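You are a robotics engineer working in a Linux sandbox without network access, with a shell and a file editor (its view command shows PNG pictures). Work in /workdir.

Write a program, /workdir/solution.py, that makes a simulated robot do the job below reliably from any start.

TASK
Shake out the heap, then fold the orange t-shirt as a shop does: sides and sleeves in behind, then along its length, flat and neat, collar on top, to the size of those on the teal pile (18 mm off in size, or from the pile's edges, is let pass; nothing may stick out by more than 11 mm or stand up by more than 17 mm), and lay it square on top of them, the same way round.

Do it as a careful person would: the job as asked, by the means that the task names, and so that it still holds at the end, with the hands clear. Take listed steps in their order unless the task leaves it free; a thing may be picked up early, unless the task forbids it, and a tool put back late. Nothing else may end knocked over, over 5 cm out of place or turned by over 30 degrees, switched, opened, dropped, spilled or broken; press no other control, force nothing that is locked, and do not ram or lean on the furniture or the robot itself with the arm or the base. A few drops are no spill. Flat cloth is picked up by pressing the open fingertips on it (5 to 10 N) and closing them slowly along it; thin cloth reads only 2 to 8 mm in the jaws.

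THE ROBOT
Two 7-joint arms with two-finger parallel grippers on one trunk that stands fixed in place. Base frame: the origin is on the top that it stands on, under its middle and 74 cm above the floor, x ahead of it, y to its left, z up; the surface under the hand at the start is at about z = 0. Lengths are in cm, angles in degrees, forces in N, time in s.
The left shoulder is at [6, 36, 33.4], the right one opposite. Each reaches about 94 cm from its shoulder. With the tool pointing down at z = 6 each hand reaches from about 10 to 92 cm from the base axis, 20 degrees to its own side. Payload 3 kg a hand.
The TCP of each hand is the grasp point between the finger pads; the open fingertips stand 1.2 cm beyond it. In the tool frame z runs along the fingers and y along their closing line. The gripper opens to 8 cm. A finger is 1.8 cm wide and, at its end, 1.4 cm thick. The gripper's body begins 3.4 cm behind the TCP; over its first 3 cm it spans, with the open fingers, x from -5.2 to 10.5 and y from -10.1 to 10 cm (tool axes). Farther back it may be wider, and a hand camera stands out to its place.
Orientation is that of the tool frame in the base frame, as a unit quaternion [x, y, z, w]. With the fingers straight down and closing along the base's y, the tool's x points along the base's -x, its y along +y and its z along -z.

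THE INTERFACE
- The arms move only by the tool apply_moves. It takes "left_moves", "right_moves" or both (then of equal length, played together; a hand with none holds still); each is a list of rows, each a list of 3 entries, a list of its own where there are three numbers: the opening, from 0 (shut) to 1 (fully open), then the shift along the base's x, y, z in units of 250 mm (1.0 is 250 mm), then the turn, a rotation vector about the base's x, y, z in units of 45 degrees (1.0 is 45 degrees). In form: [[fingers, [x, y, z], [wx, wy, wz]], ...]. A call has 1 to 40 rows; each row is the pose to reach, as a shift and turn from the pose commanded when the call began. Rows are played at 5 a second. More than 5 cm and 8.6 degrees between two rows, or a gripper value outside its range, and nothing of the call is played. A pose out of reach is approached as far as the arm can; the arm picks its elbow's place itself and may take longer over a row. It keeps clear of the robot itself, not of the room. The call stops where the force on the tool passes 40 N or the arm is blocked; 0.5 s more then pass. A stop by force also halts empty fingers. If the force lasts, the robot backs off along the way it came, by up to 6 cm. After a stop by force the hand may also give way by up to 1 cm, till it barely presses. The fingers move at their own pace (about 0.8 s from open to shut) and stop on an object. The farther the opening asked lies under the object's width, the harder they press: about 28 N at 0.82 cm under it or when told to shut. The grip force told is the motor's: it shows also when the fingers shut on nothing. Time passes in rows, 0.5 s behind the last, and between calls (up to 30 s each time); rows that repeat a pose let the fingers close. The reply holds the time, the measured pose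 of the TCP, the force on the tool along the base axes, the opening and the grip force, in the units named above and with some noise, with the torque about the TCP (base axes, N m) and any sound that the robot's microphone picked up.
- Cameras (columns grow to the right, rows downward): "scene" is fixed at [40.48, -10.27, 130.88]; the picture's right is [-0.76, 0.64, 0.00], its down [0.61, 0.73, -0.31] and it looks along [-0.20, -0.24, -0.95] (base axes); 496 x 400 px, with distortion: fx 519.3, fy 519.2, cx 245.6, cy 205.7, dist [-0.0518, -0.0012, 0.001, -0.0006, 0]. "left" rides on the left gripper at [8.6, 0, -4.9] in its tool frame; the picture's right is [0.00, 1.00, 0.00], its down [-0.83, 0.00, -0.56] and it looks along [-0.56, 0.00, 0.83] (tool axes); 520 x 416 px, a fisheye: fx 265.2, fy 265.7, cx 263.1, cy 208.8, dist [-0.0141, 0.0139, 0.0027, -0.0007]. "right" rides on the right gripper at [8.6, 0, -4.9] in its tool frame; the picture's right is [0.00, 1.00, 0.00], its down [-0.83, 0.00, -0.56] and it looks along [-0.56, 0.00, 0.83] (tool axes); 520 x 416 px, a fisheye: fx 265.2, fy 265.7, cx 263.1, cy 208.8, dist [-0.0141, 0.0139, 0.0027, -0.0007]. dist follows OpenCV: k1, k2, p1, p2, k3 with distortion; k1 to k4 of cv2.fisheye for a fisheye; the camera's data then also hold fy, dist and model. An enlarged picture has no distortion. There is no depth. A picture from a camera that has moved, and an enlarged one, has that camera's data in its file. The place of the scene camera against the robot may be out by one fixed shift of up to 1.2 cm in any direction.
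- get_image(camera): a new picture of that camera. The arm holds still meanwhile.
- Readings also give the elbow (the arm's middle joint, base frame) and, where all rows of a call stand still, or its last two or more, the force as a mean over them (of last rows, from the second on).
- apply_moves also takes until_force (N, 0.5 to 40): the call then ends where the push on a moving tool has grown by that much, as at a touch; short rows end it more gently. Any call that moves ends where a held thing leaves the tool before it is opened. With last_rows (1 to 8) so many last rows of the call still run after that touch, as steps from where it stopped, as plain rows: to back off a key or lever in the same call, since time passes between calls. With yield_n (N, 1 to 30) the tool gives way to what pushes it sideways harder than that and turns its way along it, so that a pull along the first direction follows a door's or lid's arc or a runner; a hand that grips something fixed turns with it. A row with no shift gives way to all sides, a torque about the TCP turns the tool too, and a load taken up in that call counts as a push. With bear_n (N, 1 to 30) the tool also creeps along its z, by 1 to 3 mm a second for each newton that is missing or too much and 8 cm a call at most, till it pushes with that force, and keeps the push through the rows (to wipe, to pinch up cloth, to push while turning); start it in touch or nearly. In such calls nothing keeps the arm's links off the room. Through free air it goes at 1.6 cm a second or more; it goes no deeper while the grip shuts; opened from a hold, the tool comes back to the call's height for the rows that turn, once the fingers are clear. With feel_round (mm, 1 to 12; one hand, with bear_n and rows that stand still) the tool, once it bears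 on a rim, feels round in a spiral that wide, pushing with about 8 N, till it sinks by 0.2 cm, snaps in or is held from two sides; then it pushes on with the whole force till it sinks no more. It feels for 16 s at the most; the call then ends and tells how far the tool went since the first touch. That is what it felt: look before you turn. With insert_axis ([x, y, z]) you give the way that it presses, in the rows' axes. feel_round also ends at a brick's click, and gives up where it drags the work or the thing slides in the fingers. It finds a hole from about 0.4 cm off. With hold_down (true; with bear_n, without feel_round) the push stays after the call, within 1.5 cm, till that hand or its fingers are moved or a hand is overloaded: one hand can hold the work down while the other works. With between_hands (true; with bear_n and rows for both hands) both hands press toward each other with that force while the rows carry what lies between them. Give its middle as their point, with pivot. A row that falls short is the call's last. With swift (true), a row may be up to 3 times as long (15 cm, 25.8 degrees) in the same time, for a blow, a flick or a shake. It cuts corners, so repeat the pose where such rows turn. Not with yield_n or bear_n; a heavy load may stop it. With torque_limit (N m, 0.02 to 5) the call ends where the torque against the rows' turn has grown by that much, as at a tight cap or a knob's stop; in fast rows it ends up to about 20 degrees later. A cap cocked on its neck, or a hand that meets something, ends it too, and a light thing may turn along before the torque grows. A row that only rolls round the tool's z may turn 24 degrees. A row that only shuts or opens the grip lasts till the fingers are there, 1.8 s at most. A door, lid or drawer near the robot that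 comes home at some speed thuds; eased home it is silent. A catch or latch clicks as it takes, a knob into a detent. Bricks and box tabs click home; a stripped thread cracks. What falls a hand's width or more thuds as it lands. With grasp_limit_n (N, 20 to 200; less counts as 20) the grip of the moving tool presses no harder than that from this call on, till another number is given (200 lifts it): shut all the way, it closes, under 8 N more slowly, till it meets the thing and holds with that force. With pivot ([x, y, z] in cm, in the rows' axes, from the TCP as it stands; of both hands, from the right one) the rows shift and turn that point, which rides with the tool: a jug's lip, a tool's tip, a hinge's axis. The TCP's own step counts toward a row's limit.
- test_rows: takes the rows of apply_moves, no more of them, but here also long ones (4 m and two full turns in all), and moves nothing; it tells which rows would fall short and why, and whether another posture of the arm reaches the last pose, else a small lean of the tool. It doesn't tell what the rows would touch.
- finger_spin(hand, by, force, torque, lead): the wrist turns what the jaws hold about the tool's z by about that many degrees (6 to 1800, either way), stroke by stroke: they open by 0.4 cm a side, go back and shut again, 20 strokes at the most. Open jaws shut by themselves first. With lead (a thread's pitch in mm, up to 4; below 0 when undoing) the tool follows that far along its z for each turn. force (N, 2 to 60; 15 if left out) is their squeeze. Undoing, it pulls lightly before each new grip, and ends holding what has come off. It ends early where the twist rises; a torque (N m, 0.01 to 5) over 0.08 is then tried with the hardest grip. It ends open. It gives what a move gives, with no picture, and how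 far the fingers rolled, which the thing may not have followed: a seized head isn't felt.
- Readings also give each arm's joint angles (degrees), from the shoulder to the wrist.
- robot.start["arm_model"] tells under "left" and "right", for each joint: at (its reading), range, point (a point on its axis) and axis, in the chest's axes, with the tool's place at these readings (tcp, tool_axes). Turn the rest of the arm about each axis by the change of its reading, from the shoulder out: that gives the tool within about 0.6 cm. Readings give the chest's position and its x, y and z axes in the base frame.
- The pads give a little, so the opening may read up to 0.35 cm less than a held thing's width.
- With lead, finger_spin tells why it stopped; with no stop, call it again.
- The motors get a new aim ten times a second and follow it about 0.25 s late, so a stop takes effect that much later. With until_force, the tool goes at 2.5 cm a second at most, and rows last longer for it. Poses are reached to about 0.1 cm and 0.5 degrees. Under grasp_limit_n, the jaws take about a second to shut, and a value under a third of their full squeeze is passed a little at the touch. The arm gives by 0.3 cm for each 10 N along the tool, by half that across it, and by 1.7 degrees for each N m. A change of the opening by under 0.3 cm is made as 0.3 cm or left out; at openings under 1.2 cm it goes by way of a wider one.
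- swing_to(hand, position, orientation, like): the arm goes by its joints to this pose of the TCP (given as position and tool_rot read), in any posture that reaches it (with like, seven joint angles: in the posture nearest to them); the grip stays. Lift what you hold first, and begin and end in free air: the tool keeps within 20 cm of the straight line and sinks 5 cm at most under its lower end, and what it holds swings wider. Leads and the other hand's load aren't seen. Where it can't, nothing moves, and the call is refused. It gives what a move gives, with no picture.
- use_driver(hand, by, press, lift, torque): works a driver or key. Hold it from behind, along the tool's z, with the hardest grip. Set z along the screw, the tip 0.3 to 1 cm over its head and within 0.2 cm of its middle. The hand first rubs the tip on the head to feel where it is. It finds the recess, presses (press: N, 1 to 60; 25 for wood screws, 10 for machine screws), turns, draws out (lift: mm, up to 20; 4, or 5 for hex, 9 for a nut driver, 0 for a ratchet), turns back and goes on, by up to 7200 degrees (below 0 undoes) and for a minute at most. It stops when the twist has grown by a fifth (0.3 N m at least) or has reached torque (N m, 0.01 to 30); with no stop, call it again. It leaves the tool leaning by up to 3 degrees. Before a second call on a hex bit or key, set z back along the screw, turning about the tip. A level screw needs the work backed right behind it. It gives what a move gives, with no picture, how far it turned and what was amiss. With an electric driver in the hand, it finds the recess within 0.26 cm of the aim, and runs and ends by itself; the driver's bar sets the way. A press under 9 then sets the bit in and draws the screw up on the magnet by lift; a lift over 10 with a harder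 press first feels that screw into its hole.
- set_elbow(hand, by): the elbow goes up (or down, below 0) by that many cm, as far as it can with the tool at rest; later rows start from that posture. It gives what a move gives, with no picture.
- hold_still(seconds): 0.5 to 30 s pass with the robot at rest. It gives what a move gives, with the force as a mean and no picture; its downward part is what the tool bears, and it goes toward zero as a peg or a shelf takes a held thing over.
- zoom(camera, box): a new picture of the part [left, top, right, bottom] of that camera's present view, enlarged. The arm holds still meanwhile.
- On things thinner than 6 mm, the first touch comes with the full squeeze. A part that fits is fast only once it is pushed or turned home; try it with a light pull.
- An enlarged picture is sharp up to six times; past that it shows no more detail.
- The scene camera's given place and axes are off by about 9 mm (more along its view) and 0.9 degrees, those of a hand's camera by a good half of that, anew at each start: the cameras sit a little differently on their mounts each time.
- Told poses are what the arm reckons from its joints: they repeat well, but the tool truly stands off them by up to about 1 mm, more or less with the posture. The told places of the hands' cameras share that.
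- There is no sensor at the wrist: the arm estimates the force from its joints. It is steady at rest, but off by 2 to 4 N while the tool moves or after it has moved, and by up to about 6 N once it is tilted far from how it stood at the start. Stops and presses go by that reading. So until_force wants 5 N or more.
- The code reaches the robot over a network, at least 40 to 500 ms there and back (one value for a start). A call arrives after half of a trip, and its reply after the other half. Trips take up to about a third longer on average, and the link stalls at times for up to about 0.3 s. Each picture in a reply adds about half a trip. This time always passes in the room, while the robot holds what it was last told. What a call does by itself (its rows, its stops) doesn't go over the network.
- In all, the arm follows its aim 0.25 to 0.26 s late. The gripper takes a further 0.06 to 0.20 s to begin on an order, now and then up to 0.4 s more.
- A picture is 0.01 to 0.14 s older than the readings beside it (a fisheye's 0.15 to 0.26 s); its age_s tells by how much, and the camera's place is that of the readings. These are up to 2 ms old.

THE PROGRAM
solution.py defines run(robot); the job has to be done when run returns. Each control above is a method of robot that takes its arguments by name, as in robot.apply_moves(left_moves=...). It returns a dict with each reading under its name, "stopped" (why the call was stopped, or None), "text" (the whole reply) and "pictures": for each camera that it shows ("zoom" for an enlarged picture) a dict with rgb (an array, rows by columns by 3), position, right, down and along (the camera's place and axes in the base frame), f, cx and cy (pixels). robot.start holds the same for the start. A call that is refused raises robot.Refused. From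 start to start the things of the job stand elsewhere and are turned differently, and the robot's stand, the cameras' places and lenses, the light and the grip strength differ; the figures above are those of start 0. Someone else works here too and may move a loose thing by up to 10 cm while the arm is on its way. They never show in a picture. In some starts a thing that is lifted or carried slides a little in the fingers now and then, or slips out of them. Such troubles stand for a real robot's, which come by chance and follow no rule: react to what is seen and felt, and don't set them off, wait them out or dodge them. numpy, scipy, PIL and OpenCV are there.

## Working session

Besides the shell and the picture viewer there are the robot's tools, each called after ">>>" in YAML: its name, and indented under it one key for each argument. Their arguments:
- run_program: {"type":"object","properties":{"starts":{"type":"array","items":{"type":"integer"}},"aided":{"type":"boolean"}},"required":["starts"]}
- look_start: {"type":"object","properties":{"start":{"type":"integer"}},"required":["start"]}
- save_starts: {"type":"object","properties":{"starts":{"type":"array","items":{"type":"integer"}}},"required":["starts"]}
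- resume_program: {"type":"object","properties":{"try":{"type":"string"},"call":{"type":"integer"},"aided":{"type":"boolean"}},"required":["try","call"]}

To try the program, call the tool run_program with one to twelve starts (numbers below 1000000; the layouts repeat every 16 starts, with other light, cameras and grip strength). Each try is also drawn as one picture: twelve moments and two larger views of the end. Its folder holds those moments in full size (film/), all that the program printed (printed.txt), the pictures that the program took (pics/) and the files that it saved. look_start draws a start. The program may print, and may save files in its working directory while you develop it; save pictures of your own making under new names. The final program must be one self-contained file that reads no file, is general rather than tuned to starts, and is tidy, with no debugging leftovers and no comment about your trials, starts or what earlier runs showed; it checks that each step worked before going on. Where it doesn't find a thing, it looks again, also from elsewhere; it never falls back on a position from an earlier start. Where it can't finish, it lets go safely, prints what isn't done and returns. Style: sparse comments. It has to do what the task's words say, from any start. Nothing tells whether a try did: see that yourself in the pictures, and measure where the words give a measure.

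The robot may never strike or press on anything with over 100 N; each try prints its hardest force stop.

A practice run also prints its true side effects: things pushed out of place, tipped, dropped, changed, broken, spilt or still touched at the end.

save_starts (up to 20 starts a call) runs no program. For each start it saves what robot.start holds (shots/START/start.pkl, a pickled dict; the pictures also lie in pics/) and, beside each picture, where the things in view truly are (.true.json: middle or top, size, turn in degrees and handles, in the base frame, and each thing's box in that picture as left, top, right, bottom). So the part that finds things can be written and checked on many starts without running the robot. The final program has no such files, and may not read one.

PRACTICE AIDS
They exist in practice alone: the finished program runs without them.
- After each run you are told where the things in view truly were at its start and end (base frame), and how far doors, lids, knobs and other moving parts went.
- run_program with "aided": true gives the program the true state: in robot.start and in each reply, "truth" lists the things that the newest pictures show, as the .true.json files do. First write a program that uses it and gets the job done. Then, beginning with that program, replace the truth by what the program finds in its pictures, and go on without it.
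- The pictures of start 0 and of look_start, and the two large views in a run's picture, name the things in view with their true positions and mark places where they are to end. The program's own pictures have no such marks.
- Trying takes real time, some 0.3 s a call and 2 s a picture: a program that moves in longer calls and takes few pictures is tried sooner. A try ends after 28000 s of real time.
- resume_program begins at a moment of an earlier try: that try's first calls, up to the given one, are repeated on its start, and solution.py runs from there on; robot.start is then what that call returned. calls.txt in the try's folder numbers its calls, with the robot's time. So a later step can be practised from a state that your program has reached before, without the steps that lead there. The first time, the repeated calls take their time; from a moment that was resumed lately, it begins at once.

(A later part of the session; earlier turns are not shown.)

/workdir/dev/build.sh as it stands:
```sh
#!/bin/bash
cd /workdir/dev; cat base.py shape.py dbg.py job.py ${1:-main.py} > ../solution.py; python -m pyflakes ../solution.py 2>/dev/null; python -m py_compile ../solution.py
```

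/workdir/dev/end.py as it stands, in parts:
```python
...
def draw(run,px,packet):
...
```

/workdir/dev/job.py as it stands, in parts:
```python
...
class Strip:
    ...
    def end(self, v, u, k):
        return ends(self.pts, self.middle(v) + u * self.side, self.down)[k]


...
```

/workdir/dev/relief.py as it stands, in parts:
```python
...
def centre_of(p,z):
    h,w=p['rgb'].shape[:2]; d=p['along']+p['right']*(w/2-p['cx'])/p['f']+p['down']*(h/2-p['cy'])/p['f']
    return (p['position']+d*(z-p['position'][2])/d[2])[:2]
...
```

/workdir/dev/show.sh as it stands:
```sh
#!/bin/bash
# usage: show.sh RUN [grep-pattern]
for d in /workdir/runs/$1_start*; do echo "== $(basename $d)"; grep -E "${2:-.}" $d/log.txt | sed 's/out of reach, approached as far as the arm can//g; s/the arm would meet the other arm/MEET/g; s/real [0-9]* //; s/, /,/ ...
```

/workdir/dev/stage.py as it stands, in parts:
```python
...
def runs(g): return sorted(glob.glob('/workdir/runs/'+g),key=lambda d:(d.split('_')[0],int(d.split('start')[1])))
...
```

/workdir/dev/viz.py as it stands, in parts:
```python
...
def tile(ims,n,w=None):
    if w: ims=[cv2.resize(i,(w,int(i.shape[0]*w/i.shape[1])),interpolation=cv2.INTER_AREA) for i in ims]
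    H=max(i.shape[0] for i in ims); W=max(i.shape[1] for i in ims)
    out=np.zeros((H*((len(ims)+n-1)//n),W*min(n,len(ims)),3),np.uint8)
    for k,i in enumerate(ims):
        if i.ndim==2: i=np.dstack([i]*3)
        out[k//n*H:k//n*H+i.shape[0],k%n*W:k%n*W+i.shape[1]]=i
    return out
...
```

>>> run_program:
  starts: [3,6,9,15]
  aided: true

```text
start 3: the program ran to its end; ended at 316 s after 140 calls; force stops 0; side effects: none; picture: runs/044_start3/film.png
truly, at the start (base frame, cm): orange t-shirt middle [26.2, -45.4, 3.6], its own corners (two of the hem, then the upper outer ends) [[26.6, -38.1, 0.3], [28.3, -46.6, 2.0], [16.1, -47.0, 0.1], [33.9, -40.0, 0.1]], the middle of its top edge [21.4, -54.7, 0.3], 17% lying open; folded teal t-shirt middle [33.7, -15.7, 3.1], turned 91.0 degrees; folded teal t-shirt middle [32.9, -16.2, 1.0], turned 88.0 degrees
truly, at the end (base frame, cm): orange t-shirt middle [26.2, -45.4, 3.6], its own corners (two of the hem, then the upper outer ends) [[26.6, -38.1, 0.3], [28.3, -46.6, 2.0], [16.1, -47.0, 0.1], [33.9, -40.0, 0.1]], the middle of its top edge [21.4, -54.7, 0.3], 17% lying open; folded teal t-shirt middle [33.7, -15.7, 3.1], turned 91.0 degrees; folded teal t-shirt middle [32.9, -16.1, 1.0], turned 88.0 degrees
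[]

start 6: the program ran to its end; ended at 297 s after 140 calls; force stops 0; side effects: none; picture: runs/044_start6/film.png
truly, at the start (base frame, cm): orange t-shirt middle [26.2, -45.4, 3.6], its own corners (two of the hem, then the upper outer ends) [[26.6, -38.1, 0.3], [28.3, -46.6, 2.0], [16.1, -47.0, 0.1], [33.9, -40.0, 0.1]], the middle of its top edge [21.4, -54.7, 0.3], 17% lying open; folded teal t-shirt middle [32.5, -4.5, 3.1], turned 107.0 degrees; folded teal t-shirt middle [31.5, -5.8, 1.0], turned 104.0 degrees
truly, at the end (base frame, cm): orange t-shirt middle [26.2, -45.4, 3.6], its own corners (two of the hem, then the upper outer ends) [[26.6, -38.1, 0.3], [28.3, -46.6, 2.0], [16.1, -47.0, 0.1], [33.9, -40.0, 0.1]], the middle of its top edge [21.4, -54.7, 0.3], 17% lying open; folded teal t-shirt middle [32.5, -4.3, 3.1], turned 107.0 degrees; folded teal t-shirt middle [31.5, -5.7, 1.0], turned 104.0 degrees
[]

start 9: the program ran to its end; ended at 342 s after 153 calls; force stops 0; side effects: none; picture: runs/044_start9/film.png
truly, at the start (base frame, cm): orange t-shirt middle [26.2, -45.4, 3.6], its own corners (two of the hem, then the upper outer ends) [[26.6, -38.1, 0.3], [28.3, -46.6, 2.0], [16.1, -47.0, 0.1], [33.9, -40.0, 0.1]], the middle of its top edge [21.4, -54.7, 0.3], 17% lying open; folded teal t-shirt middle [27.8, -6.1, 3.1], turned 111.0 degrees; folded teal t-shirt middle [27.0, -7.2, 1.0], turned 108.0 degrees
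truly, at the end (base frame, cm): orange t-shirt middle [26.2, -45.4, 3.6], its own corners (two of the hem, then the upper outer ends) [[26.6, -38.1, 0.3], [28.3, -46.6, 2.0], [16.1, -47.0, 0.1], [33.9, -40.0, 0.1]], the middle of its top edge [21.4, -54.7, 0.3], 17% lying open
[]

start 15: the program ran to its end; ended at 349 s after 141 calls; force stops 0; side effects: none; picture: runs/044_start15/film.png
truly, at the start (base frame, cm): orange t-shirt middle [26.2, -45.4, 3.6], its own corners (two of the hem, then the upper outer ends) [[26.6, -38.1, 0.3], [28.3, -46.6, 2.0], [16.1, -47.0, 0.1], [33.9, -40.0, 0.1]], the middle of its top edge [21.4, -54.7, 0.3], 17% lying open; folded teal t-shirt middle [32.2, -14.9, 3.1], turned 121.0 degrees; folded teal t-shirt middle [31.6, -15.8, 1.0], turned 118.0 degrees
truly, at the end (base frame, cm): orange t-shirt middle [26.2, -45.4, 3.6], its own corners (two of the hem, then the upper outer ends) [[26.6, -38.1, 0.3], [28.3, -46.6, 2.0], [16.1, -47.0, 0.1], [33.9, -40.0, 0.1]], the middle of its top edge [21.4, -54.7, 0.3], 17% lying open; folded teal t-shirt middle [32.2, -14.9, 3.1], turned 121.0 degrees; folded teal t-shirt middle [31.6, -15.8, 1.0], turned 118.0 degrees
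[]
```

```bash
cd /workdir/dev; ./show.sh 044 'SHORT|text|setback|SETBACK|REDO|^pile|press|posture|END|spread from|refused|CRASH|Error' 170
```

```text
== 044_start15
pile [31.9,-14.6] [23.5,21.0] 121.22 [10.0,2.7]
spread from right [29.1,-73.9] (np.float64(-135.00000000000117),np.float64(10.0)) 0.4
posture left [79.5,70.6,-126.3,107.2,38.4,130.8,-52.4]
posture right [-117.9,69.3,134.7,146.7,-41.9,93.8,-6.3]
pile [31.9,-14.6] [23.5,21.0] 120.47 [9.2,3.3]
END usual [12.1,10.8,12.1,10.8] most [12.1,10.8,12.1,10.8] h50 3.91 max 5.0 neck 1.0
press sim 309.6 L [34.2,-2.7,6.1] 2.58 [0.5,-1.2,2.0] R [33.9,-56.0,39.9] 2.8 [-1.4,-0.2,-0.6] 
press sim 318.2 L [27.7,-6.5,6.1] 2.58 [0.8,-0.6,1.4] R [33.9,-56.0,39.9] 2.8 [-1.7,-1.0,-0.9] 
press sim 327.5 L [36.9,-22.3,6.1] 2.58 [0.7,-1.1,0.8] R [33.9,-56.0,39.9] 2.8 [0.2,1.3,-2.6] 
press sim 336.3 L [43.4,-18.4,6.2] 2.58 [0.0,-0.5,1.1] R [33.9,-56.0,39.9] 2.8 [0.2,1.4,-2.6] 
END usual [12.1,10.8,12.1,10.8] most [12.1,10.8,12.1,10.8] h50 3.73 max 4.9 neck 1.0
== 044_start3
pile [34.0,-16.2] [20.8,23.2] 90.0 [2.7,10.0]
spread from right [29.1,-73.9] (np.float64(-135.00000000000117),np.float64(10.0)) 0.4
posture right [-112.9,74.4,133.4,146.1,-45.1,98.1,-1.8]
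pile [34.1,-16.2] [20.8,23.4] 90.0 [2.5,10.0]
END usual [12.0,10.7,12.0,10.7] most [12.0,10.7,12.0,10.7] h50 3.64 max 4.54 neck 1.0
press sim 280.5 L [42.1,-7.1,6.1] 2.57 [-0.3,1.2,-0.6] R [34.0,-56.0,40.0] 2.81 [2.0,-1.4,0.6] 
press sim 288.4 L [34.6,-7.2,6.2] 2.57 [2.0,2.2,-2.9] R [34.0,-56.0,40.0] 2.81 [1.5,-1.5,0.3] 
press sim 296.8 L [34.6,-25.3,6.1] 2.57 [0.1,0.4,0.4] R [34.0,-56.0,40.0] 2.81 [1.4,1.1,1.2] 
press sim 304.7 L [42.1,-25.2,6.1] 2.57 [1.5,-0.1,0.3] R [34.0,-56.0,40.0] 2.81 [1.5,1.2,1.2] 
END usual [12.0,10.7,12.0,10.7] most [12.0,10.7,12.0,10.7] h50 3.59 max 4.45 neck 1.0
== 044_start6
pile [32.4,-4.6] [23.4,20.9] 106.56 [10.0,2.7]
spread from right [29.1,-73.9] (np.float64(-135.00000000000117),np.float64(10.0)) 0.4
posture left [79.6,70.3,-126.1,107.0,38.3,130.8,-52.4]
posture right [-115.0,72.1,133.7,146.2,-43.9,96.5,-4.0]
pile [32.4,-4.4] [23.4,21.0] 105.95 [9.9,2.5]
END usual [12.1,10.8,12.1,10.8] most [12.1,10.8,12.1,10.8] h50 3.61 max 4.39 neck 1.0
press sim 263.7 L [37.6,6.6,6.0] 2.59 [-2.4,-0.4,1.6] R [34.0,-56.1,39.9] 2.81 [-0.7,-1.3,1.1] 
press sim 271.2 L [30.4,4.6,6.1] 2.59 [-3.1,-0.6,0.6] R [34.0,-56.1,39.9] 2.81 [-0.5,-1.5,1.1] 
press sim 279.4 L [35.4,-13.1,6.1] 2.59 [-4.0,1.1,0.5] R [34.0,-56.1,39.9] 2.81 [-0.2,-1.2,1.2] 
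press sim 286.9 L [42.7,-11.0,6.2] 2.59 [-3.4,-0.2,-0.9] R [34.0,-56.1,39.9] 2.81 [-0.1,-1.1,1.1] 
END usual [12.1,10.8,12.1,10.8] most [12.1,10.8,12.1,10.8] h50 3.66 max 4.4 neck 1.0
== 044_start9
pile [27.8,-6.2] [23.5,20.9] 111.8 [10.0,2.8]
spread from right [29.1,-73.9] (np.float64(-135.00000000000117),np.float64(10.0)) 0.4
posture left [79.5,70.3,-126.1,107.0,38.2,130.8,-52.5]
posture right [26.0,-47.9,-23.9,149.7,-17.8,76.5,-30.8]
pile [27.9,-6.1] [23.4,21.0] 111.8 [9.8,3.0]
END usual [12.1,10.8,12.1,10.8] most [12.1,10.8,12.1,10.8] h50 3.68 max 4.53 neck 0.96
spread from right [16.0,-2.0] (np.float64(111.80141448974611),np.float64(0.0)) 5.7
posture left [-33.3,-20.4,30.5,112.5,8.3,107.3,-5.1]
posture right [28.3,-49.0,-25.6,149.9,-19.5,76.9,-29.9]
```

```bash
cd /workdir/dev; grep -E "MOVE|strip|folded|stacked|over " ../runs/044_start6/log.txt | cut -c1-60; cut -c1-70 ../runs/044_start6/calls.txt | head -24;  grep -E "MOVE" ../runs/043_start3[2-6]/log.txt | cut -c1-80
```

```text
MOVE spread 8.1
MOVE lay_open 79.9
MOVE flip 114.0
half folded [27.6, 36.5, 83.1, 1.0, -0.0, -6.9, -10.2] miss 
strip 20.6 20.6 length 47.38 heading 83.03 ends [24.8, 13.0]
folded real 347 sim 200.7 L [45.2, 28.2, 3.4] 0.0 [-3.5, 0.9
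over real 396 sim 240.7 L [40.9, 6.5, 25.9] 0.0 [-2.0, -0.8,
stacked real 401 sim 244.7 L [26.0, 2.3, 6.8] 0.0 [-1.2, 0.7
1 3.1 s apply_moves
2 3.2 s get_image
3 3.3 s get_image
4 5.4 s apply_moves
5 5.5 s get_image
6 5.7 s get_image
7 8.1 s apply_moves
8 8.2 s get_image
9 8.6 s zoom
10 13.5 s apply_moves
11 15.3 s apply_moves
12 16.7 s apply_moves
13 18.0 s apply_moves
14 23.6 s apply_moves
15 28.5 s apply_moves
16 30.8 s apply_moves
17 32.2 s hold_still
18 36.0 s apply_moves
19 38.4 s apply_moves
20 38.5 s get_image
21 41.0 s apply_moves
22 42.3 s apply_moves
23 44.8 s apply_moves
24 47.0 s apply_moves
../runs/043_start32/log.txt:MOVE spread 6.0
../runs/043_start32/log.txt:MOVE lay_open 79.0
../runs/043_start32/log.txt:MOVE flip 122.4
../runs/043_start33/log.txt:MOVE spread 6.5
../runs/043_start33/log.txt:MOVE lay_open 78.8
../runs/043_start33/log.txt:MOVE flip 119.2
../runs/043_start34/log.txt:MOVE spread 6.9
../runs/043_start34/log.txt:MOVE lay_open 84.0
../runs/043_start34/log.txt:MOVE flip 127.2
../runs/043_start35/log.txt:MOVE spread 5.6
../runs/043_start35/log.txt:MOVE lay_open 64.2
../runs/043_start35/log.txt:MOVE flip 106.8
../runs/043_start36/log.txt:MOVE spread 6.2
../runs/043_start36/log.txt:MOVE lay_open 84.8
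../runs/043_start36/log.txt:MOVE flip 129.7
```

```bash
cd /workdir/dev; ./build.sh main.py; cp job.py job_045.py
```

```text
(no output)
```

>>> run_program:
  starts: [43,44,45,46,48,49,50,51,52,53,54,57]
  aided: true

```text
start 43: the program ran to its end; ended at 472 s after 209 calls; force stops 9, the hardest at 40 N; side effects: none; picture: runs/045_start43/film.png
truly, at the start (base frame, cm): orange t-shirt middle [26.2, -45.4, 3.6], its own corners (two of the hem, then the upper outer ends) [[26.6, -38.1, 0.3], [28.3, -46.6, 2.0], [16.1, -47.0, 0.1], [33.9, -40.0, 0.1]], the middle of its top edge [21.4, -54.7, 0.3], 17% lying open; folded teal t-shirt middle [30.3, -5.4, 3.1], turned 116.0 degrees; folded teal t-shirt middle [29.6, -6.2, 1.0], turned 113.0 degrees
truly, at the end (base frame, cm): orange t-shirt middle [22.5, 34.3, 1.1], its own corners (two of the hem, then the upper outer ends) [[13.9, 10.1, 5.3], [40.1, 21.6, 0.9], [25.1, 55.1, 1.1], [28.2, 36.3, 0.1]], the middle of its top edge [29.5, 50.9, 1.1], 39% lying open
Taking the shirt up anew: the cloth would not come between the fingers
Taking the shirt up anew: the cloth would not come between the fingers
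Taking the shirt up anew: the cloth would not come between the fingers
Taking the shirt up anew: the cloth would not come between the fingers
Taking the shirt up anew: the cloth would not come between the fingers
Taking the shirt up anew: the cloth would not come between the fingers
Taking the shirt up anew: the cloth would not come between the fingers
['the shirt would not lie flat']

start 44: the program ran to its end; ended at 356 s after 160 calls; force stops 0; side effects: none; picture: runs/045_start44/film.png
truly, at the start (base frame, cm): orange t-shirt middle [26.2, -45.4, 3.6], its own corners (two of the hem, then the upper outer ends) [[26.6, -38.1, 0.3], [28.3, -46.6, 2.0], [16.1, -47.0, 0.1], [33.9, -40.0, 0.1]], the middle of its top edge [21.4, -54.7, 0.3], 17% lying open; folded teal t-shirt middle [31.0, -14.9, 3.1], turned 82.0 degrees; folded teal t-shirt middle [30.0, -14.5, 1.0], turned 79.0 degrees
truly, at the end (base frame, cm): orange t-shirt middle [31.9, -16.0, 5.3], its own corners (two of the hem, then the upper outer ends) [[19.9, -16.6, 5.7], [20.4, -9.1, 5.6], [32.3, -16.2, 4.6], [33.9, -13.7, 6.4]], the middle of its top edge [20.6, -13.2, 4.9], 27% lying open; folded teal t-shirt middle [31.0, -14.9, 3.1], turned 82.0 degrees; folded teal t-shirt middle [30.0, -14.5, 1.0], turned 79.0 degrees
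[]

start 45: the program ran to its end; ended at 328 s after 174 calls; force stops 0; side effects: none; picture: runs/045_start45/film.png
truly, at the start (base frame, cm): orange t-shirt middle [26.2, -45.4, 3.6], its own corners (two of the hem, then the upper outer ends) [[26.6, -38.1, 0.3], [28.3, -46.6, 2.0], [16.1, -47.0, 0.1], [33.9, -40.0, 0.1]], the middle of its top edge [21.4, -54.7, 0.3], 17% lying open; folded teal t-shirt middle [32.9, -14.5, 3.1], turned 70.0 degrees; folded teal t-shirt middle [31.9, -14.7, 1.0], turned 67.0 degrees
truly, at the end (base frame, cm): orange t-shirt middle [26.8, 29.0, 0.9], its own corners (two of the hem, then the upper outer ends) [[34.3, 51.4, 0.2], [32.6, 49.2, 0.5], [31.5, 22.8, 1.5], [41.4, 24.8, 0.7]], the middle of its top edge [18.3, 11.5, 0.2], 61% lying open; folded teal t-shirt middle [32.9, -14.5, 3.1], turned 70.0 degrees; folded teal t-shirt middle [31.9, -14.7, 1.0], turned 67.0 degrees
[]

start 46: the program ran to its end; ended at 348 s after 163 calls; force stops 0; side effects: none; picture: runs/045_start46/film.png
truly, at the start (base frame, cm): orange t-shirt middle [26.2, -45.4, 3.6], its own corners (two of the hem, then the upper outer ends) [[26.6, -38.1, 0.3], [28.3, -46.6, 2.0], [16.1, -47.0, 0.1], [33.9, -40.0, 0.1]], the middle of its top edge [21.4, -54.7, 0.3], 17% lying open; folded teal t-shirt middle [35.1, -14.7, 3.1], turned 91.0 degrees; folded teal t-shirt middle [34.2, -15.1, 1.0], turned 88.0 degrees
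truly, at the end (base frame, cm): orange t-shirt middle [35.7, -15.8, 5.4], its own corners (two of the hem, then the upper outer ends) [[23.3, -18.4, 4.9], [23.3, -10.2, 5.1], [36.0, -9.8, 5.1], [36.2, -22.7, 5.0]], the middle of its top edge [24.1, -14.0, 4.9], 27% lying open; folded teal t-shirt middle [35.1, -14.7, 3.1], turned 91.0 degrees; folded teal t-shirt middle [34.2, -15.1, 1.0], turned 88.0 degrees
[]

start 48: the program ran to its end; ended at 569 s after 251 calls; force stops 0; side effects: none; picture: runs/045_start48/film.png
truly, at the start (base frame, cm): orange t-shirt middle [26.2, -45.4, 3.6], its own corners (two of the hem, then the upper outer ends) [[26.6, -38.1, 0.3], [28.3, -46.6, 2.0], [16.1, -47.0, 0.1], [33.9, -40.0, 0.1]], the middle of its top edge [21.4, -54.7, 0.3], 17% lying open; folded teal t-shirt middle [32.2, -9.6, 3.1], turned 72.0 degrees; folded teal t-shirt middle [31.2, -9.7, 1.0], turned 69.0 degrees
truly, at the end (base frame, cm): orange t-shirt middle [33.8, -10.8, 5.8], its own corners (two of the hem, then the upper outer ends) [[19.1, -11.9, 5.0], [26.6, 2.1, 5.6], [36.9, -4.1, 5.5], [39.2, -17.5, 5.3]], the middle of its top edge [22.3, -7.2, 6.2], 27% lying open; folded teal t-shirt middle [32.2, -9.6, 3.1], turned 72.0 degrees; folded teal t-shirt middle [31.2, -9.7, 1.0], turned 69.0 degrees
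['a part stands up']

start 49: the program ran to its end; ended at 367 s after 163 calls; force stops 0; side effects: none; picture: runs/045_start49/film.png
truly, at the start (base frame, cm): orange t-shirt middle [26.2, -45.4, 3.6], its own corners (two of the hem, then the upper outer ends) [[26.6, -38.1, 0.3], [28.3, -46.6, 2.0], [16.1, -47.0, 0.1], [33.9, -40.0, 0.1]], the middle of its top edge [21.4, -54.7, 0.3], 17% lying open; folded teal t-shirt middle [32.4, -6.4, 3.1], turned 115.0 degrees; folded teal t-shirt middle [31.6, -7.3, 1.0], turned 112.0 degrees
truly, at the end (base frame, cm): orange t-shirt middle [34.3, -6.7, 5.4], its own corners (two of the hem, then the upper outer ends) [[26.1, -16.4, 5.0], [21.8, -7.3, 4.6], [32.7, -2.3, 4.9], [35.0, -3.2, 6.3]], the middle of its top edge [23.6, -12.4, 4.8], 27% lying open; folded teal t-shirt middle [32.4, -6.4, 3.1], turned 115.0 degrees; folded teal t-shirt middle [31.6, -7.3, 1.0], turned 112.0 degrees
[]

start 50: the program ran to its end; ended at 395 s after 178 calls; force stops 0; side effects: none; picture: runs/045_start50/film.png
truly, at the start (base frame, cm): orange t-shirt middle [26.2, -45.4, 3.6], its own corners (two of the hem, then the upper outer ends) [[26.6, -38.1, 0.3], [28.3, -46.6, 2.0], [16.1, -47.0, 0.1], [33.9, -40.0, 0.1]], the middle of its top edge [21.4, -54.7, 0.3], 17% lying open
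truly, at the end (base frame, cm): orange t-shirt middle [28.3, 29.4, 0.8], its own corners (two of the hem, then the upper outer ends) [[31.3, 55.2, 0.2], [38.0, 47.0, 0.4], [31.6, 19.8, 2.3], [44.1, 26.6, 0.5]], the middle of its top edge [20.4, 11.6, 0.2], 60% lying open
[]

start 51: the program ran to its end; ended at 522 s after 244 calls; force stops 0; side effects: none; picture: runs/045_start51/film.png
truly, at the start (base frame, cm): orange t-shirt middle [26.2, -45.4, 3.6], its own corners (two of the hem, then the upper outer ends) [[26.6, -38.1, 0.3], [28.3, -46.6, 2.0], [16.1, -47.0, 0.1], [33.9, -40.0, 0.1]], the middle of its top edge [21.4, -54.7, 0.3], 17% lying open; folded teal t-shirt middle [33.7, -15.7, 3.1], turned 91.0 degrees; folded teal t-shirt middle [32.9, -16.2, 1.0], turned 88.0 degrees
truly, at the end (base frame, cm): orange t-shirt middle [24.8, 27.3, 0.7], its own corners (two of the hem, then the upper outer ends) [[21.5, 55.8, 0.3], [43.2, 41.0, 0.2], [29.1, 22.0, 2.6], [37.0, 27.0, 0.7]], the middle of its top edge [17.0, 7.6, 0.2], 51% lying open; folded teal t-shirt middle [33.7, -15.7, 3.1], turned 91.0 degrees; folded teal t-shirt middle [32.9, -16.1, 1.0], turned 88.0 degrees
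Starting over: it is not square on the pile
setback

start 52: the program ran to its end; ended at 485 s after 214 calls; force stops 0; side effects: none; picture: runs/045_start52/film.png
truly, at the start (base frame, cm): orange t-shirt middle [26.2, -45.4, 3.6], its own corners (two of the hem, then the upper outer ends) [[26.6, -38.1, 0.3], [28.3, -46.6, 2.0], [16.1, -47.0, 0.1], [33.9, -40.0, 0.1]], the middle of its top edge [21.4, -54.7, 0.3], 17% lying open; folded teal t-shirt middle [31.5, -8.3, 3.1], turned 75.0 degrees; folded teal t-shirt middle [30.6, -8.2, 1.0], turned 72.0 degrees
truly, at the end (base frame, cm): orange t-shirt middle [32.1, -8.9, 5.6], its own corners (two of the hem, then the upper outer ends) [[19.9, -8.6, 4.8], [21.7, -1.7, 5.5], [32.4, -2.7, 5.1], [34.1, -5.4, 6.8]], the middle of its top edge [20.8, -4.8, 5.2], 25% lying open; folded teal t-shirt middle [31.5, -8.2, 3.1], turned 75.0 degrees; folded teal t-shirt middle [30.6, -8.1, 1.0], turned 72.0 degrees
[]

start 53: the program ran to its end; ended at 502 s after 207 calls; force stops 0; side effects: none; picture: runs/045_start53/film.png
truly, at the start (base frame, cm): orange t-shirt middle [26.2, -45.4, 3.6], its own corners (two of the hem, then the upper outer ends) [[26.6, -38.1, 0.3], [28.3, -46.6, 2.0], [16.1, -47.0, 0.1], [33.9, -40.0, 0.1]], the middle of its top edge [21.4, -54.7, 0.3], 17% lying open; folded teal t-shirt middle [32.0, -5.3, 3.1], turned 78.0 degrees; folded teal t-shirt middle [31.1, -5.0, 1.0], turned 76.0 degrees
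truly, at the end (base frame, cm): orange t-shirt middle [39.9, 17.8, 1.8], its own corners (two of the hem, then the upper outer ends) [[33.2, 28.8, 0.6], [48.1, 29.1, 1.1], [43.6, 19.2, 0.9], [34.7, 14.1, 1.8]], the middle of its top edge [40.7, 29.9, 0.9], 25% lying open
['the fingers would not take both halves']

start 54: the program ran to its end; ended at 338 s after 163 calls; force stops 1, the hardest at 40 N; side effects: none; picture: runs/045_start54/film.png
truly, at the start (base frame, cm): orange t-shirt middle [26.2, -45.4, 3.6], its own corners (two of the hem, then the upper outer ends) [[26.6, -38.1, 0.3], [28.3, -46.6, 2.0], [16.1, -47.0, 0.1], [33.9, -40.0, 0.1]], the middle of its top edge [21.4, -54.7, 0.3], 17% lying open; folded teal t-shirt middle [32.5, -4.5, 3.1], turned 107.0 degrees; folded teal t-shirt middle [31.5, -5.8, 1.0], turned 104.0 degrees
truly, at the end (base frame, cm): orange t-shirt middle [33.3, -3.8, 5.4], its own corners (two of the hem, then the upper outer ends) [[23.6, -11.4, 4.7], [21.9, -3.8, 5.3], [34.0, -5.0, 4.6], [31.0, 0.9, 6.2]], the middle of its top edge [21.2, -6.1, 4.7], 26% lying open; folded teal t-shirt middle [32.4, -4.4, 3.1], turned 107.0 degrees; folded teal t-shirt middle [31.5, -5.7, 1.0], turned 104.0 degrees
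[]

start 57: the program ran to its end; ended at 441 s after 219 calls; force stops 1, the hardest at 40 N; side effects: none; picture: runs/045_start57/film.png
truly, at the start (base frame, cm): orange t-shirt middle [26.2, -45.4, 3.6], its own corners (two of the hem, then the upper outer ends) [[26.6, -38.1, 0.3], [28.3, -46.6, 2.0], [16.1, -47.0, 0.1], [33.9, -40.0, 0.1]], the middle of its top edge [21.4, -54.7, 0.3], 17% lying open; folded teal t-shirt middle [27.8, -6.1, 3.1], turned 111.0 degrees; folded teal t-shirt middle [27.0, -7.2, 1.0], turned 108.0 degrees
truly, at the end (base frame, cm): orange t-shirt middle [28.9, -5.8, 5.6], its own corners (two of the hem, then the upper outer ends) [[18.3, -11.0, 4.8], [16.5, -5.2, 5.2], [29.7, -7.3, 5.5], [32.5, -4.8, 5.1]], the middle of its top edge [17.3, -9.5, 5.1], 26% lying open; folded teal t-shirt middle [27.8, -6.1, 3.1], turned 111.0 degrees; folded teal t-shirt middle [27.0, -7.2, 1.0], turned 108.0 degrees
['a part stands up']
```

```bash
cd /workdir/dev; ./show.sh 045 'SHORT|setback|SETBACK|REDO|MOVE|END|RESULT|half folded|^strip|bundle|CRASH|Error' 190
```

```text
== 045_start43
MOVE spread 9.3
MOVE spread 81.1
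MOVE spread 155.4
SHORT sim 167.6 L [41.9,52.0,44.9] 7.99 [0.5,-3.8,-0.6] R [13.8,12.5,1.4] 0.36 [0.5,0.2,-0.7] stopped in row 4 (right hand): the force on the tool passed its limit 
MOVE spread 228.0
SHORT sim 248.5 L [42.0,52.0,44.9] 7.99 [0.5,-1.0,-1.5] R [13.2,8.0,1.4] 1.91 [0.3,0.8,-1.0] stopped in row 4 (right hand): the force on the tool passed its limit 
setback the cloth would not come between the fingers
MOVE spread 261.4
SHORT sim 282.2 L [42.0,52.0,45.0] 7.99 [1.3,-1.7,-1.2] R [13.1,7.9,1.4] 0.2 [-0.6,1.0,-1.2] stopped in row 4 (right hand): the force on the tool passed its limit 
setback the cloth would not come between the fingers
MOVE spread 294.7
SHORT sim 311.0 L [42.0,52.0,45.0] 7.99 [-0.4,-1.8,-0.6] R [12.9,8.0,1.4] 1.19 [0.4,0.9,-1.6] stopped in row 4 (right hand): the force on the tool passed its limit 
SHORT sim 317.5 L [42.0,52.0,45.0] 7.99 [-0.2,-0.9,0.0] R [13.0,7.8,1.4] 0.59 [0.3,0.0,-0.8] stopped in row 4 (right hand): the force on the tool passed its limit 
setback the cloth would not come between the fingers
MOVE spread 330.6
setback the cloth would not come between the fingers
MOVE spread 363.1
SHORT sim 379.2 L [42.1,52.0,45.0] 7.99 [1.2,-1.7,-1.9] R [12.9,7.8,1.4] 0.99 [0.1,0.9,-1.0] stopped in row 4 (right hand): the force on the tool passed its limit 
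setback the cloth would not come between the fingers
MOVE spread 397.4
SHORT sim 413.5 L [41.9,52.0,45.0] 7.99 [0.4,-1.6,-3.1] R [13.0,7.8,1.4] 1.49 [0.2,2.6,-0.7] stopped in row 4 (right hand): the force on the tool passed its limit 
setback the cloth would not come between the fingers
MOVE spread 431.9
SHORT sim 443.2 L [42.0,52.0,45.0] 7.99 [0.4,-0.3,-2.1] R [12.9,7.9,1.4] 0.0 [-0.3,1.2,0.0] stopped in row 4 (right hand): the force on the tool passed its limit 
SHORT sim 454.0 L [42.0,52.0,45.0] 7.99 [0.6,-0.7,-3.4] R [13.0,7.9,1.4] 0.4 [0.1,1.1,-0.6] stopped in row 4 (right hand): the force on the tool passed its limit 
setback the cloth would not come between the fingers
RESULT ['the shirt would not lie flat']
== 045_start44
MOVE spread 10.1
MOVE lay_open 84.5
MOVE flip 134.9
half folded [25.7,37.1,85.0,1.0,-0.0,-6.4,-9.5] miss 19 fold at [10.0,8.9] gaps [0.0,0.1,0.0]
strip 20.33 19.28 length 49.5 heading 84.17 ends [23.9,13.0] [28.9,62.3] bulge 0.63
bundle 21.58 20.22 23.43 96.99 [39.5,6.2] usual [0.1,10.4,22.8,10.4] most [0.2,10.7,23.5,10.8]
SHORT sim 307.1 L [27.8,-5.2,8.9] 2.82 [0.8,0.8,0.8] R [25.1,-23.4,7.9] 2.75 [-0.5,-0.5,-0.2] 
END usual [12.0,9.4,11.1,11.4] most [12.1,9.8,12.1,12.1] h50 6.92 max 8.42 neck 1.0
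RESULT []
SHORT sim 334.1 L [32.7,-6.2,6.3] 2.6 [0.6,1.3,3.8] R [33.9,-56.1,40.0] 2.75 [-1.3,0.8,-0.1] stopped in row 10 (left hand): the force on the tool changed by as muc
SHORT sim 345.8 L [37.0,-25.5,6.5] 2.6 [0.8,1.4,4.0] R [33.9,-56.1,40.0] 2.75 [-0.2,0.9,0.3] stopped in row 10 (left hand): the force on the tool changed by as muc
END usual [12.0,9.7,11.1,11.6] most [12.1,9.9,11.9,11.8] h50 6.93 max 7.97 neck 1.0
RESULT2 []
== 045_start45
MOVE spread 7.8
MOVE lay_open 64.5
MOVE flip 98.8
half folded [25.4,36.7,84.7,1.0,0.0,-3.8,-9.7] miss 15 fold at [9.3,10.1] gaps [0.1,0.1,0.1]
strip 19.88 18.59 length 49.09 heading 86.28 ends [24.0,12.3] [27.1,61.3] bulge 0.15
bundle 20.0 19.58 21.96 98.42 [38.2,6.0] usual [0.1,9.9,21.7,9.9] most [0.4,10.1,22.1,10.2]
END usual [12.1,9.3,10.7,10.4] most [12.3,9.9,11.6,10.5] h50 7.57 max 8.69 neck 1.0
RESULT []
== 045_start46
MOVE spread 10.6
MOVE lay_open 79.5
MOVE flip 119.6
half folded [26.9,36.9,83.9,1.0,0.0,-7.3,-10.3] miss 15 fold at [10.8,9.7] gaps [0.2,0.1,0.1]
strip 20.31 19.82 length 49.01 heading 82.74 ends [23.8,13.4] [30.0,62.0] bulge 0.48
bundle 20.78 20.4 23.57 100.37 [39.6,4.6] usual [0.2,10.3,22.7,10.3] most [0.4,10.4,23.7,10.6]
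END usual [11.4,9.3,11.8,11.5] most [11.4,9.9,12.6,11.9] h50 7.16 max 8.55 neck 1.0
RESULT []
SHORT sim 317.0 L [35.6,-6.1,6.3] 2.56 [-1.2,1.1,4.0] R [34.0,-56.0,40.0] 2.77 [-0.8,-1.7,-0.5] stopped in row 10 (left hand): the force on the tool changed by as muc
SHORT sim 326.3 L [35.6,-24.3,6.5] 2.56 [0.1,0.7,3.4] R [34.0,-56.0,40.0] 2.77 [-0.9,-1.8,-0.6] stopped in row 10 (left hand): the force on the tool changed by as muc
END usual [11.4,9.7,11.7,11.5] most [11.6,10.1,12.4,11.7] h50 6.63 max 7.82 neck 1.0
RESULT2 []
== 045_start48
MOVE spread 9.3
MOVE lay_open 77.1
MOVE flip 118.9
half folded [24.7,36.5,84.3,1.0,-0.0,-4.8,-8.9] miss 24 fold at [8.1,9.7] gaps [0.3,0.1,0.1]
MOVE lay_open 162.2
MOVE flip 204.8
half folded [23.9,37.2,86.1,1.0,-0.0,-5.3,-8.0] miss 35 fold at [8.2,7.7] gaps [0.4,0.0,0.5]
MOVE lay_open 247.1
MOVE flip 288.2
half folded [23.3,37.7,84.4,1.0,-0.0,-6.0,-7.0] miss 40 fold at [6.9,7.1] gaps [0.5,0.1,0.6]
MOVE lay_open 336.8
MOVE flip 379.7
half folded [24.4,37.4,82.9,1.0,-0.0,-5.5,-7.8] miss 51 fold at [6.8,8.9] gaps [0.5,0.1,0.6]
strip 20.14 18.36 length 48.09 heading 84.37 ends [24.4,13.1] [29.2,61.0] bulge 0.93
bundle 20.62 23.24 22.64 95.47 [41.4,6.1] usual [0.3,10.8,22.0,10.8] most [1.0,11.6,22.7,12.2]
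END usual [11.8,10.2,11.1,11.2] most [12.3,11.2,11.7,11.9] h50 6.88 max 10.6 neck 1.0
RESULT ['a part stands up']
== 045_start49
MOVE spread 11.0
MOVE lay_open 90.3
MOVE flip 141.4
half folded [26.4,37.4,82.8,1.0,0.0,-6.4,-9.8] miss 15 fold at [9.7,9.9] gaps [0.6,0.1,0.1]
strip 20.84 20.0 length 48.83 heading 83.72 ends [24.3,13.5] [29.7,62.0] bulge 0.15
bundle 20.98 20.46 22.65 94.34 [38.1,7.6] usual [0.2,10.3,22.3,10.4] most [0.5,10.8,22.7,10.9]
END usual [12.3,9.3,10.6,11.0] most [12.6,10.2,11.3,11.7] h50 7.24 max 9.28 neck 1.0
RESULT []
END usual [12.4,9.8,10.5,11.4] most [12.6,10.0,11.2,11.5] h50 6.64 max 7.98 neck 1.0
RESULT2 []
== 045_start50
MOVE spread 9.6
MOVE lay_open 79.4
MOVE flip 120.6
half folded [27.4,37.2,86.4,1.0,0.0,-4.3,-10.8] miss 17 fold at [11.1,10.5] gaps [0.2,0.1,0.0]
strip 18.98 19.18 length 49.0 heading 86.32 ends [25.5,13.2] [28.6,62.1] bulge 0.35
bundle 20.38 19.28 23.47 92.12 [36.5,6.2] usual [0.1,9.9,22.1,9.8] most [0.3,10.1,23.6,10.1]
END usual [11.8,9.1,10.5,10.5] most [12.1,9.5,11.6,11.0] h50 7.45 max 8.84 neck 0.95
RESULT []
== 045_start51
MOVE spread 8.7
MOVE lay_open 81.7
MOVE flip 121.7
half folded [25.9,36.6,87.1,1.0,-0.0,-4.0,-9.5] miss 25 fold at [9.4,9.6] gaps [0.3,0.0,0.1]
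strip 21.24 18.67 length 48.09 heading 86.85 ends [25.4,12.7] [28.0,60.7] bulge 0.39
bundle 20.22 18.7 21.37 96.48 [38.2,5.2] usual [0.1,9.7,21.0,9.9] most [0.3,10.2,21.5,10.3]
END usual [12.3,9.3,9.5,10.1] most [12.5,9.9,10.1,10.5] h50 7.49 max 9.06 neck 0.94
REDO ['it is not square on the pile']
MOVE spread 293.5
MOVE spread 358.8
MOVE lay_open 425.3
MOVE spread 464.0
SETBACK 
== 045_start52
MOVE spread 9.7
MOVE lay_open 82.9
MOVE flip 133.9
half folded [26.0,36.3,86.5,1.0,0.0,-5.9,-10.2] miss 20 fold at [11.2,9.1] gaps [1.5,0.1,0.4]
MOVE lay_open 181.5
MOVE flip 229.1
half folded [24.4,37.3,85.8,1.0,-0.0,-6.0,-9.0] miss 15 fold at [9.7,8.3] gaps [0.1,0.1,0.1]
MOVE lay_open 271.5
MOVE flip 311.1
half folded [25.4,37.1,83.3,1.0,-0.0,-6.6,-9.6] miss 22 fold at [9.5,9.8] gaps [0.2,0.1,0.1]
strip 20.57 18.97 length 48.92 heading 83.7 ends [23.2,13.1] [28.6,61.8] bulge 0.51
bundle 19.74 19.61 22.73 95.26 [38.6,6.1] usual [0.1,9.8,22.3,9.9] most [0.2,10.1,22.8,10.1]
END usual [11.8,9.2,11.3,10.5] most [11.9,9.6,11.8,11.0] h50 6.96 max 8.26 neck 1.0
RESULT []
== 045_start53
MOVE spread 10.9
MOVE lay_open 89.3
MOVE flip 130.1
half folded [25.1,37.4,86.4,1.0,-0.0,-6.7,-9.3] miss 10 fold at [10.3,8.1] gaps [0.1,0.1,0.2]
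MOVE lay_open 173.2
MOVE flip 214.9
half folded [24.3,36.3,87.7,1.0,-0.0,-5.2,-8.7] miss 43 fold at [9.4,8.0] gaps [0.3,0.1,0.8]
MOVE lay_open 266.1
MOVE flip 310.7
half folded [23.4,37.1,88.2,1.0,-0.0,-3.9,-8.1] miss 49 fold at [8.4,7.8] gaps [0.3,0.1,1.4]
strip 21.27 18.76 length 48.0 heading 86.0 ends [24.1,13.2] [27.4,61.0] bulge 0.4
bundle 21.97 20.24 21.64 93.3 [40.0,8.0] usual [0.2,10.4,21.1,10.4] most [0.6,11.0,21.7,11.0]
RESULT ['the fingers would not take both halves']
== 045_start54
MOVE spread 8.8
MOVE lay_open 75.2
SHORT sim 88.0 L [22.6,59.6,1.4] 0.24 [0.4,0.4,1.3] R [48.1,26.5,1.4] 0.21 [0.5,-0.5,2.0] stopped in row 4 (left hand): the force on the tool passed its limit a
MOVE flip 119.5
half folded [25.6,37.0,81.6,1.0,-0.0,-7.6,-10.1] miss 24 fold at [9.7,10.5] gaps [0.4,0.1,0.1]
strip 20.72 18.96 length 49.35 heading 83.13 ends [22.9,12.8] [28.8,61.8] bulge 0.45
bundle 20.76 19.99 22.72 98.24 [38.4,9.7] usual [0.1,10.2,21.9,10.2] most [0.2,10.3,22.8,10.7]
END usual [11.9,10.2,11.2,9.9] most [12.0,10.7,12.0,10.7] h50 7.37 max 8.7 neck 0.91
RESULT []
SHORT sim 327.1 L [42.2,-10.9,6.3] 2.58 [0.2,2.0,4.1] R [34.0,-56.0,40.0] 2.76 [-0.4,-1.1,-0.6] stopped in row 10 (left hand): the force on the tool changed by as muc
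END usual [12.0,10.5,11.2,10.0] most [12.2,10.8,12.0,10.5] h50 7.24 max 8.09 neck 0.94
RESULT2 []
== 045_start57
MOVE spread 8.2
MOVE lay_open 73.7
SHORT sim 81.5 L [17.8,56.7,1.6] 0.0 [1.1,1.5,1.5] R [46.4,27.7,1.6] 0.19 [0.0,0.6,2.9] stopped in row 4 (left hand): the force on the tool passed its limit a
MOVE flip 122.8
half folded [24.2,37.8,79.5,1.0,0.0,-6.1,-8.8] miss 22 fold at [7.3,10.4] gaps [0.1,0.9,0.3]
MOVE lay_open 168.1
MOVE flip 203.6
half folded [24.8,37.0,82.7,1.0,-0.0,-4.2,-9.1] miss 21 fold at [7.9,10.4] gaps [0.5,0.0,0.9]
MOVE lay_open 249.3
MOVE flip 283.2
half folded [26.1,38.0,85.0,1.0,0.0,-5.4,-9.6] miss 17 fold at [9.8,9.4] gaps [0.1,0.1,0.3]
strip 20.5 19.19 length 49.45 heading 85.15 ends [24.6,14.0] [28.8,63.3] bulge 0.58
bundle 19.94 20.3 22.66 102.16 [40.3,8.8] usual [0.1,10.1,22.2,10.1] most [0.2,10.6,22.8,10.5]
END usual [12.0,10.2,11.4,10.7] most [12.1,10.6,12.4,11.1] h50 7.07 max 9.76 neck 1.0
RESULT ['a part stands up']
```

```bash
cd /workdir/dev; ./show.sh 045 'press |END|truth.*top [5-9]\.[0-9]$|truth.*top 1[01]' 200 | grep -A14 -E "start(44|46|49|54)" | sed 's/truth.*open/truth open/' | grep -v "open 0.[3-9]" | cut -c1-110 | uniq; python - <<'EOF'
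import sys; sys.path.insert(0,'/workdir/dev')
import end; from end import *
from stage import runs
ims=[]
orig=end.pairs
for run in runs('045_*'):
    P=orig(run); PP=[p for p in P if centre_of(p[1],2)[1]<3]
    for p in PP:
        end.pairs=lambda r:[p]
        ims.append(end.draw(run,235,False))
cv2.imwrite('/workdir/pics/a.png',tile(ims,4))
EOF
```

```text
== 045_start44
   truth open 0.28 top 10.8
   truth open 0.25 top 6.5
   truth open 0.26 top 8.2
END usual [12.0,9.4,11.1,11.4] most [12.1,9.8,12.1,12.1] h50 6.92 max 8.42 neck 1.0
press sim 327.6 L [40.0,-7.3,6.4] 2.6 [2.2,1.0,3.1] R [33.9,-56.1,40.0] 2.75 [-1.1,1.0,-0.2] 
press sim 334.1 L [32.7,-6.2,6.3] 2.6 [0.6,1.3,3.8] R [33.9,-56.1,40.0] 2.75 [-1.3,0.8,-0.1] stopped in row 10
press sim 340.1 L [29.6,-24.3,6.4] 2.58 [0.4,2.1,6.8] R [33.9,-56.1,40.0] 2.75 [-0.2,1.0,0.3] 
press sim 345.8 L [37.0,-25.5,6.5] 2.6 [0.8,1.4,4.0] R [33.9,-56.1,40.0] 2.75 [-0.2,0.9,0.3] stopped in row 10
   truth open 0.27 top 7.6
END usual [12.0,9.7,11.1,11.6] most [12.1,9.9,11.9,11.8] h50 6.93 max 7.97 neck 1.0
== 045_start45
--
== 045_start46
   truth open 0.29 top 11.4
   truth open 0.25 top 6.3
   truth open 0.27 top 8.1
END usual [11.4,9.3,11.8,11.5] most [11.4,9.9,12.6,11.9] h50 7.16 max 8.55 neck 1.0
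press sim 307.9 L [43.1,-6.2,6.3] 2.56 [0.5,0.1,3.1] R [34.0,-56.0,40.0] 2.77 [-0.7,-1.8,-0.5] 
press sim 317.0 L [35.6,-6.1,6.3] 2.56 [-1.2,1.1,4.0] R [34.0,-56.0,40.0] 2.77 [-0.8,-1.7,-0.5] stopped in row
press sim 326.3 L [35.6,-24.3,6.5] 2.56 [0.1,0.7,3.4] R [34.0,-56.0,40.0] 2.77 [-0.9,-1.8,-0.6] stopped in row
press sim 334.8 L [43.2,-24.2,6.2] 2.56 [0.2,2.7,6.0] R [34.0,-56.0,40.0] 2.77 [-0.8,-1.8,-0.7] 
   truth open 0.27 top 7.5
END usual [11.4,9.7,11.7,11.5] most [11.6,10.1,12.4,11.7] h50 6.63 max 7.82 neck 1.0
== 045_start48
--
== 045_start49
   truth open 0.27 top 11.2
   truth open 0.24 top 6.2
   truth open 0.26 top 8.8
END usual [12.3,9.3,10.6,11.0] most [12.6,10.2,11.3,11.7] h50 7.24 max 9.28 neck 1.0
press sim 337.7 L [36.2,5.1,6.3] 2.55 [1.2,0.1,6.5] R [34.0,-56.0,40.0] 2.85 [1.0,-1.1,0.1] 
press sim 343.4 L [29.3,2.0,6.1] 2.55 [0.0,1.5,7.8] R [34.0,-56.0,40.0] 2.85 [0.7,-1.0,0.1] 
press sim 349.8 L [37.0,-14.8,6.3] 2.55 [-1.0,0.8,10.3] R [34.0,-56.0,40.0] 2.85 [1.2,-1.1,0.2] 
press sim 356.3 L [43.8,-11.7,6.4] 2.55 [-1.7,2.5,16.4] R [34.0,-56.0,40.0] 2.85 [1.2,-1.1,0.3] 
   truth open 0.27 top 7.9
END usual [12.4,9.8,10.5,11.4] most [12.6,10.0,11.2,11.5] h50 6.64 max 7.98 neck 1.0
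== 045_start50
--
== 045_start54
   truth open 0.25 top 11.3
   truth open 0.25 top 5.3
   truth open 0.24 top 6.7
   truth open 0.25 top 8.2
END usual [11.9,10.2,11.2,9.9] most [12.0,10.7,12.0,10.7] h50 7.37 max 8.7 neck 0.91
press sim 302.5 L [37.2,6.7,6.2] 2.58 [-0.5,0.2,5.6] R [34.0,-56.0,40.0] 2.76 [-0.6,-0.6,0.2] 
press sim 310.4 L [30.0,4.7,6.1] 2.58 [1.2,1.5,5.6] R [34.0,-56.0,40.0] 2.76 [-0.4,0.0,0.5] 
press sim 318.8 L [35.0,-13.0,6.2] 2.58 [1.5,-0.8,5.0] R [34.0,-56.0,40.0] 2.76 [0.0,-0.2,0.1] 
press sim 327.1 L [42.2,-10.9,6.3] 2.58 [0.2,2.0,4.1] R [34.0,-56.0,40.0] 2.76 [-0.4,-1.1,-0.6] stopped in row
045_start44 len 24.4 (-12.1..12.2) wid 21.8 (-11.8..10.0) h50 6.9 h90 7.9 h99.5 8.4 top 7.6 pile (23.4, 21.2)
045_start44 len 24.4 (-12.2..12.2) wid 22.0 (-12.1..9.8) h50 7.1 h90 8.3 h99.5 9.4 top 7.6 pile (23.4, 21.2)
045_start44 len 24.4 (-12.1..12.3) wid 21.8 (-11.6..10.2) h50 6.9 h90 7.5 h99.5 7.9 top 7.6 pile (23.4, 21.2)
045_start45 len 24.2 (-11.9..12.3) wid 20.5 (-10.1..10.4) h50 7.6 h90 8.3 h99.5 8.6 top 4.3 pile (23.5, 21.2)
045_start46 len 24.1 (-12.5..11.6) wid 21.5 (-11.5..10.0) h50 7.1 h90 8.1 h99.5 8.6 top 7.5 pile (23.4, 20.8)
045_start46 len 24.2 (-12.6..11.6) wid 22.0 (-11.9..10.1) h50 6.5 h90 7.2 h99.5 8.9 top 7.5 pile (23.4, 20.8)
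045_start46 len 24.1 (-12.3..11.8) wid 21.5 (-11.5..10.1) h50 6.6 h90 7.4 h99.5 8.0 top 7.5 pile (23.4, 20.8)
045_start48 len 24.1 (-11.6..12.5) wid 22.5 (-11.2..11.3) h50 6.9 h90 9.6 h99.5 10.6 top 10.2 pile (23.5, 21.0)
045_start49 len 24.0 (-11.3..12.7) wid 21.8 (-11.3..10.5) h50 7.2 h90 8.7 h99.5 9.3 top 7.9 pile (23.4, 21.0)
045_start49 len 24.0 (-11.3..12.7) wid 22.0 (-11.8..10.3) h50 6.4 h90 7.4 h99.5 8.4 top 7.9 pile (23.4, 21.0)
045_start49 len 23.9 (-11.3..12.7) wid 21.5 (-11.3..10.2) h50 6.6 h90 7.5 h99.5 7.9 top 7.9 pile (23.4, 21.0)
045_start50 len 23.8 (-11.6..12.2) wid 20.6 (-10.6..10.0) h50 7.5 h90 8.3 h99.5 8.8 top 3.8 pile (23.4, 21.1)
045_start51 len 23.0 (-10.3..12.7) wid 20.8 (-10.5..10.3) h50 7.5 h90 8.5 h99.5 9.1 top 4.5 pile (23.2, 20.8)
045_start52 len 23.8 (-11.9..11.9) wid 20.9 (-10.9..10.0) h50 7.0 h90 7.7 h99.5 8.3 top 8.5 pile (23.5, 21.1)
045_start54 len 24.4 (-12.1..12.3) wid 21.4 (-10.5..10.9) h50 7.4 h90 8.2 h99.5 8.7 top 7.8 pile (23.4, 21.0)
045_start54 len 24.3 (-12.1..12.2) wid 21.3 (-10.7..10.6) h50 7.5 h90 8.8 h99.5 10.4 top 7.8 pile (23.4, 21.0)
045_start54 len 24.5 (-12.1..12.4) wid 21.3 (-10.3..11.0) h50 7.3 h90 7.8 h99.5 8.1 top 7.8 pile (23.4, 21.0)
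045_start57 len 24.6 (-12.4..12.2) wid 21.4 (-10.6..10.8) h50 7.1 h90 8.5 h99.5 9.7 top 9.4 pile (23.5, 21.0)
```

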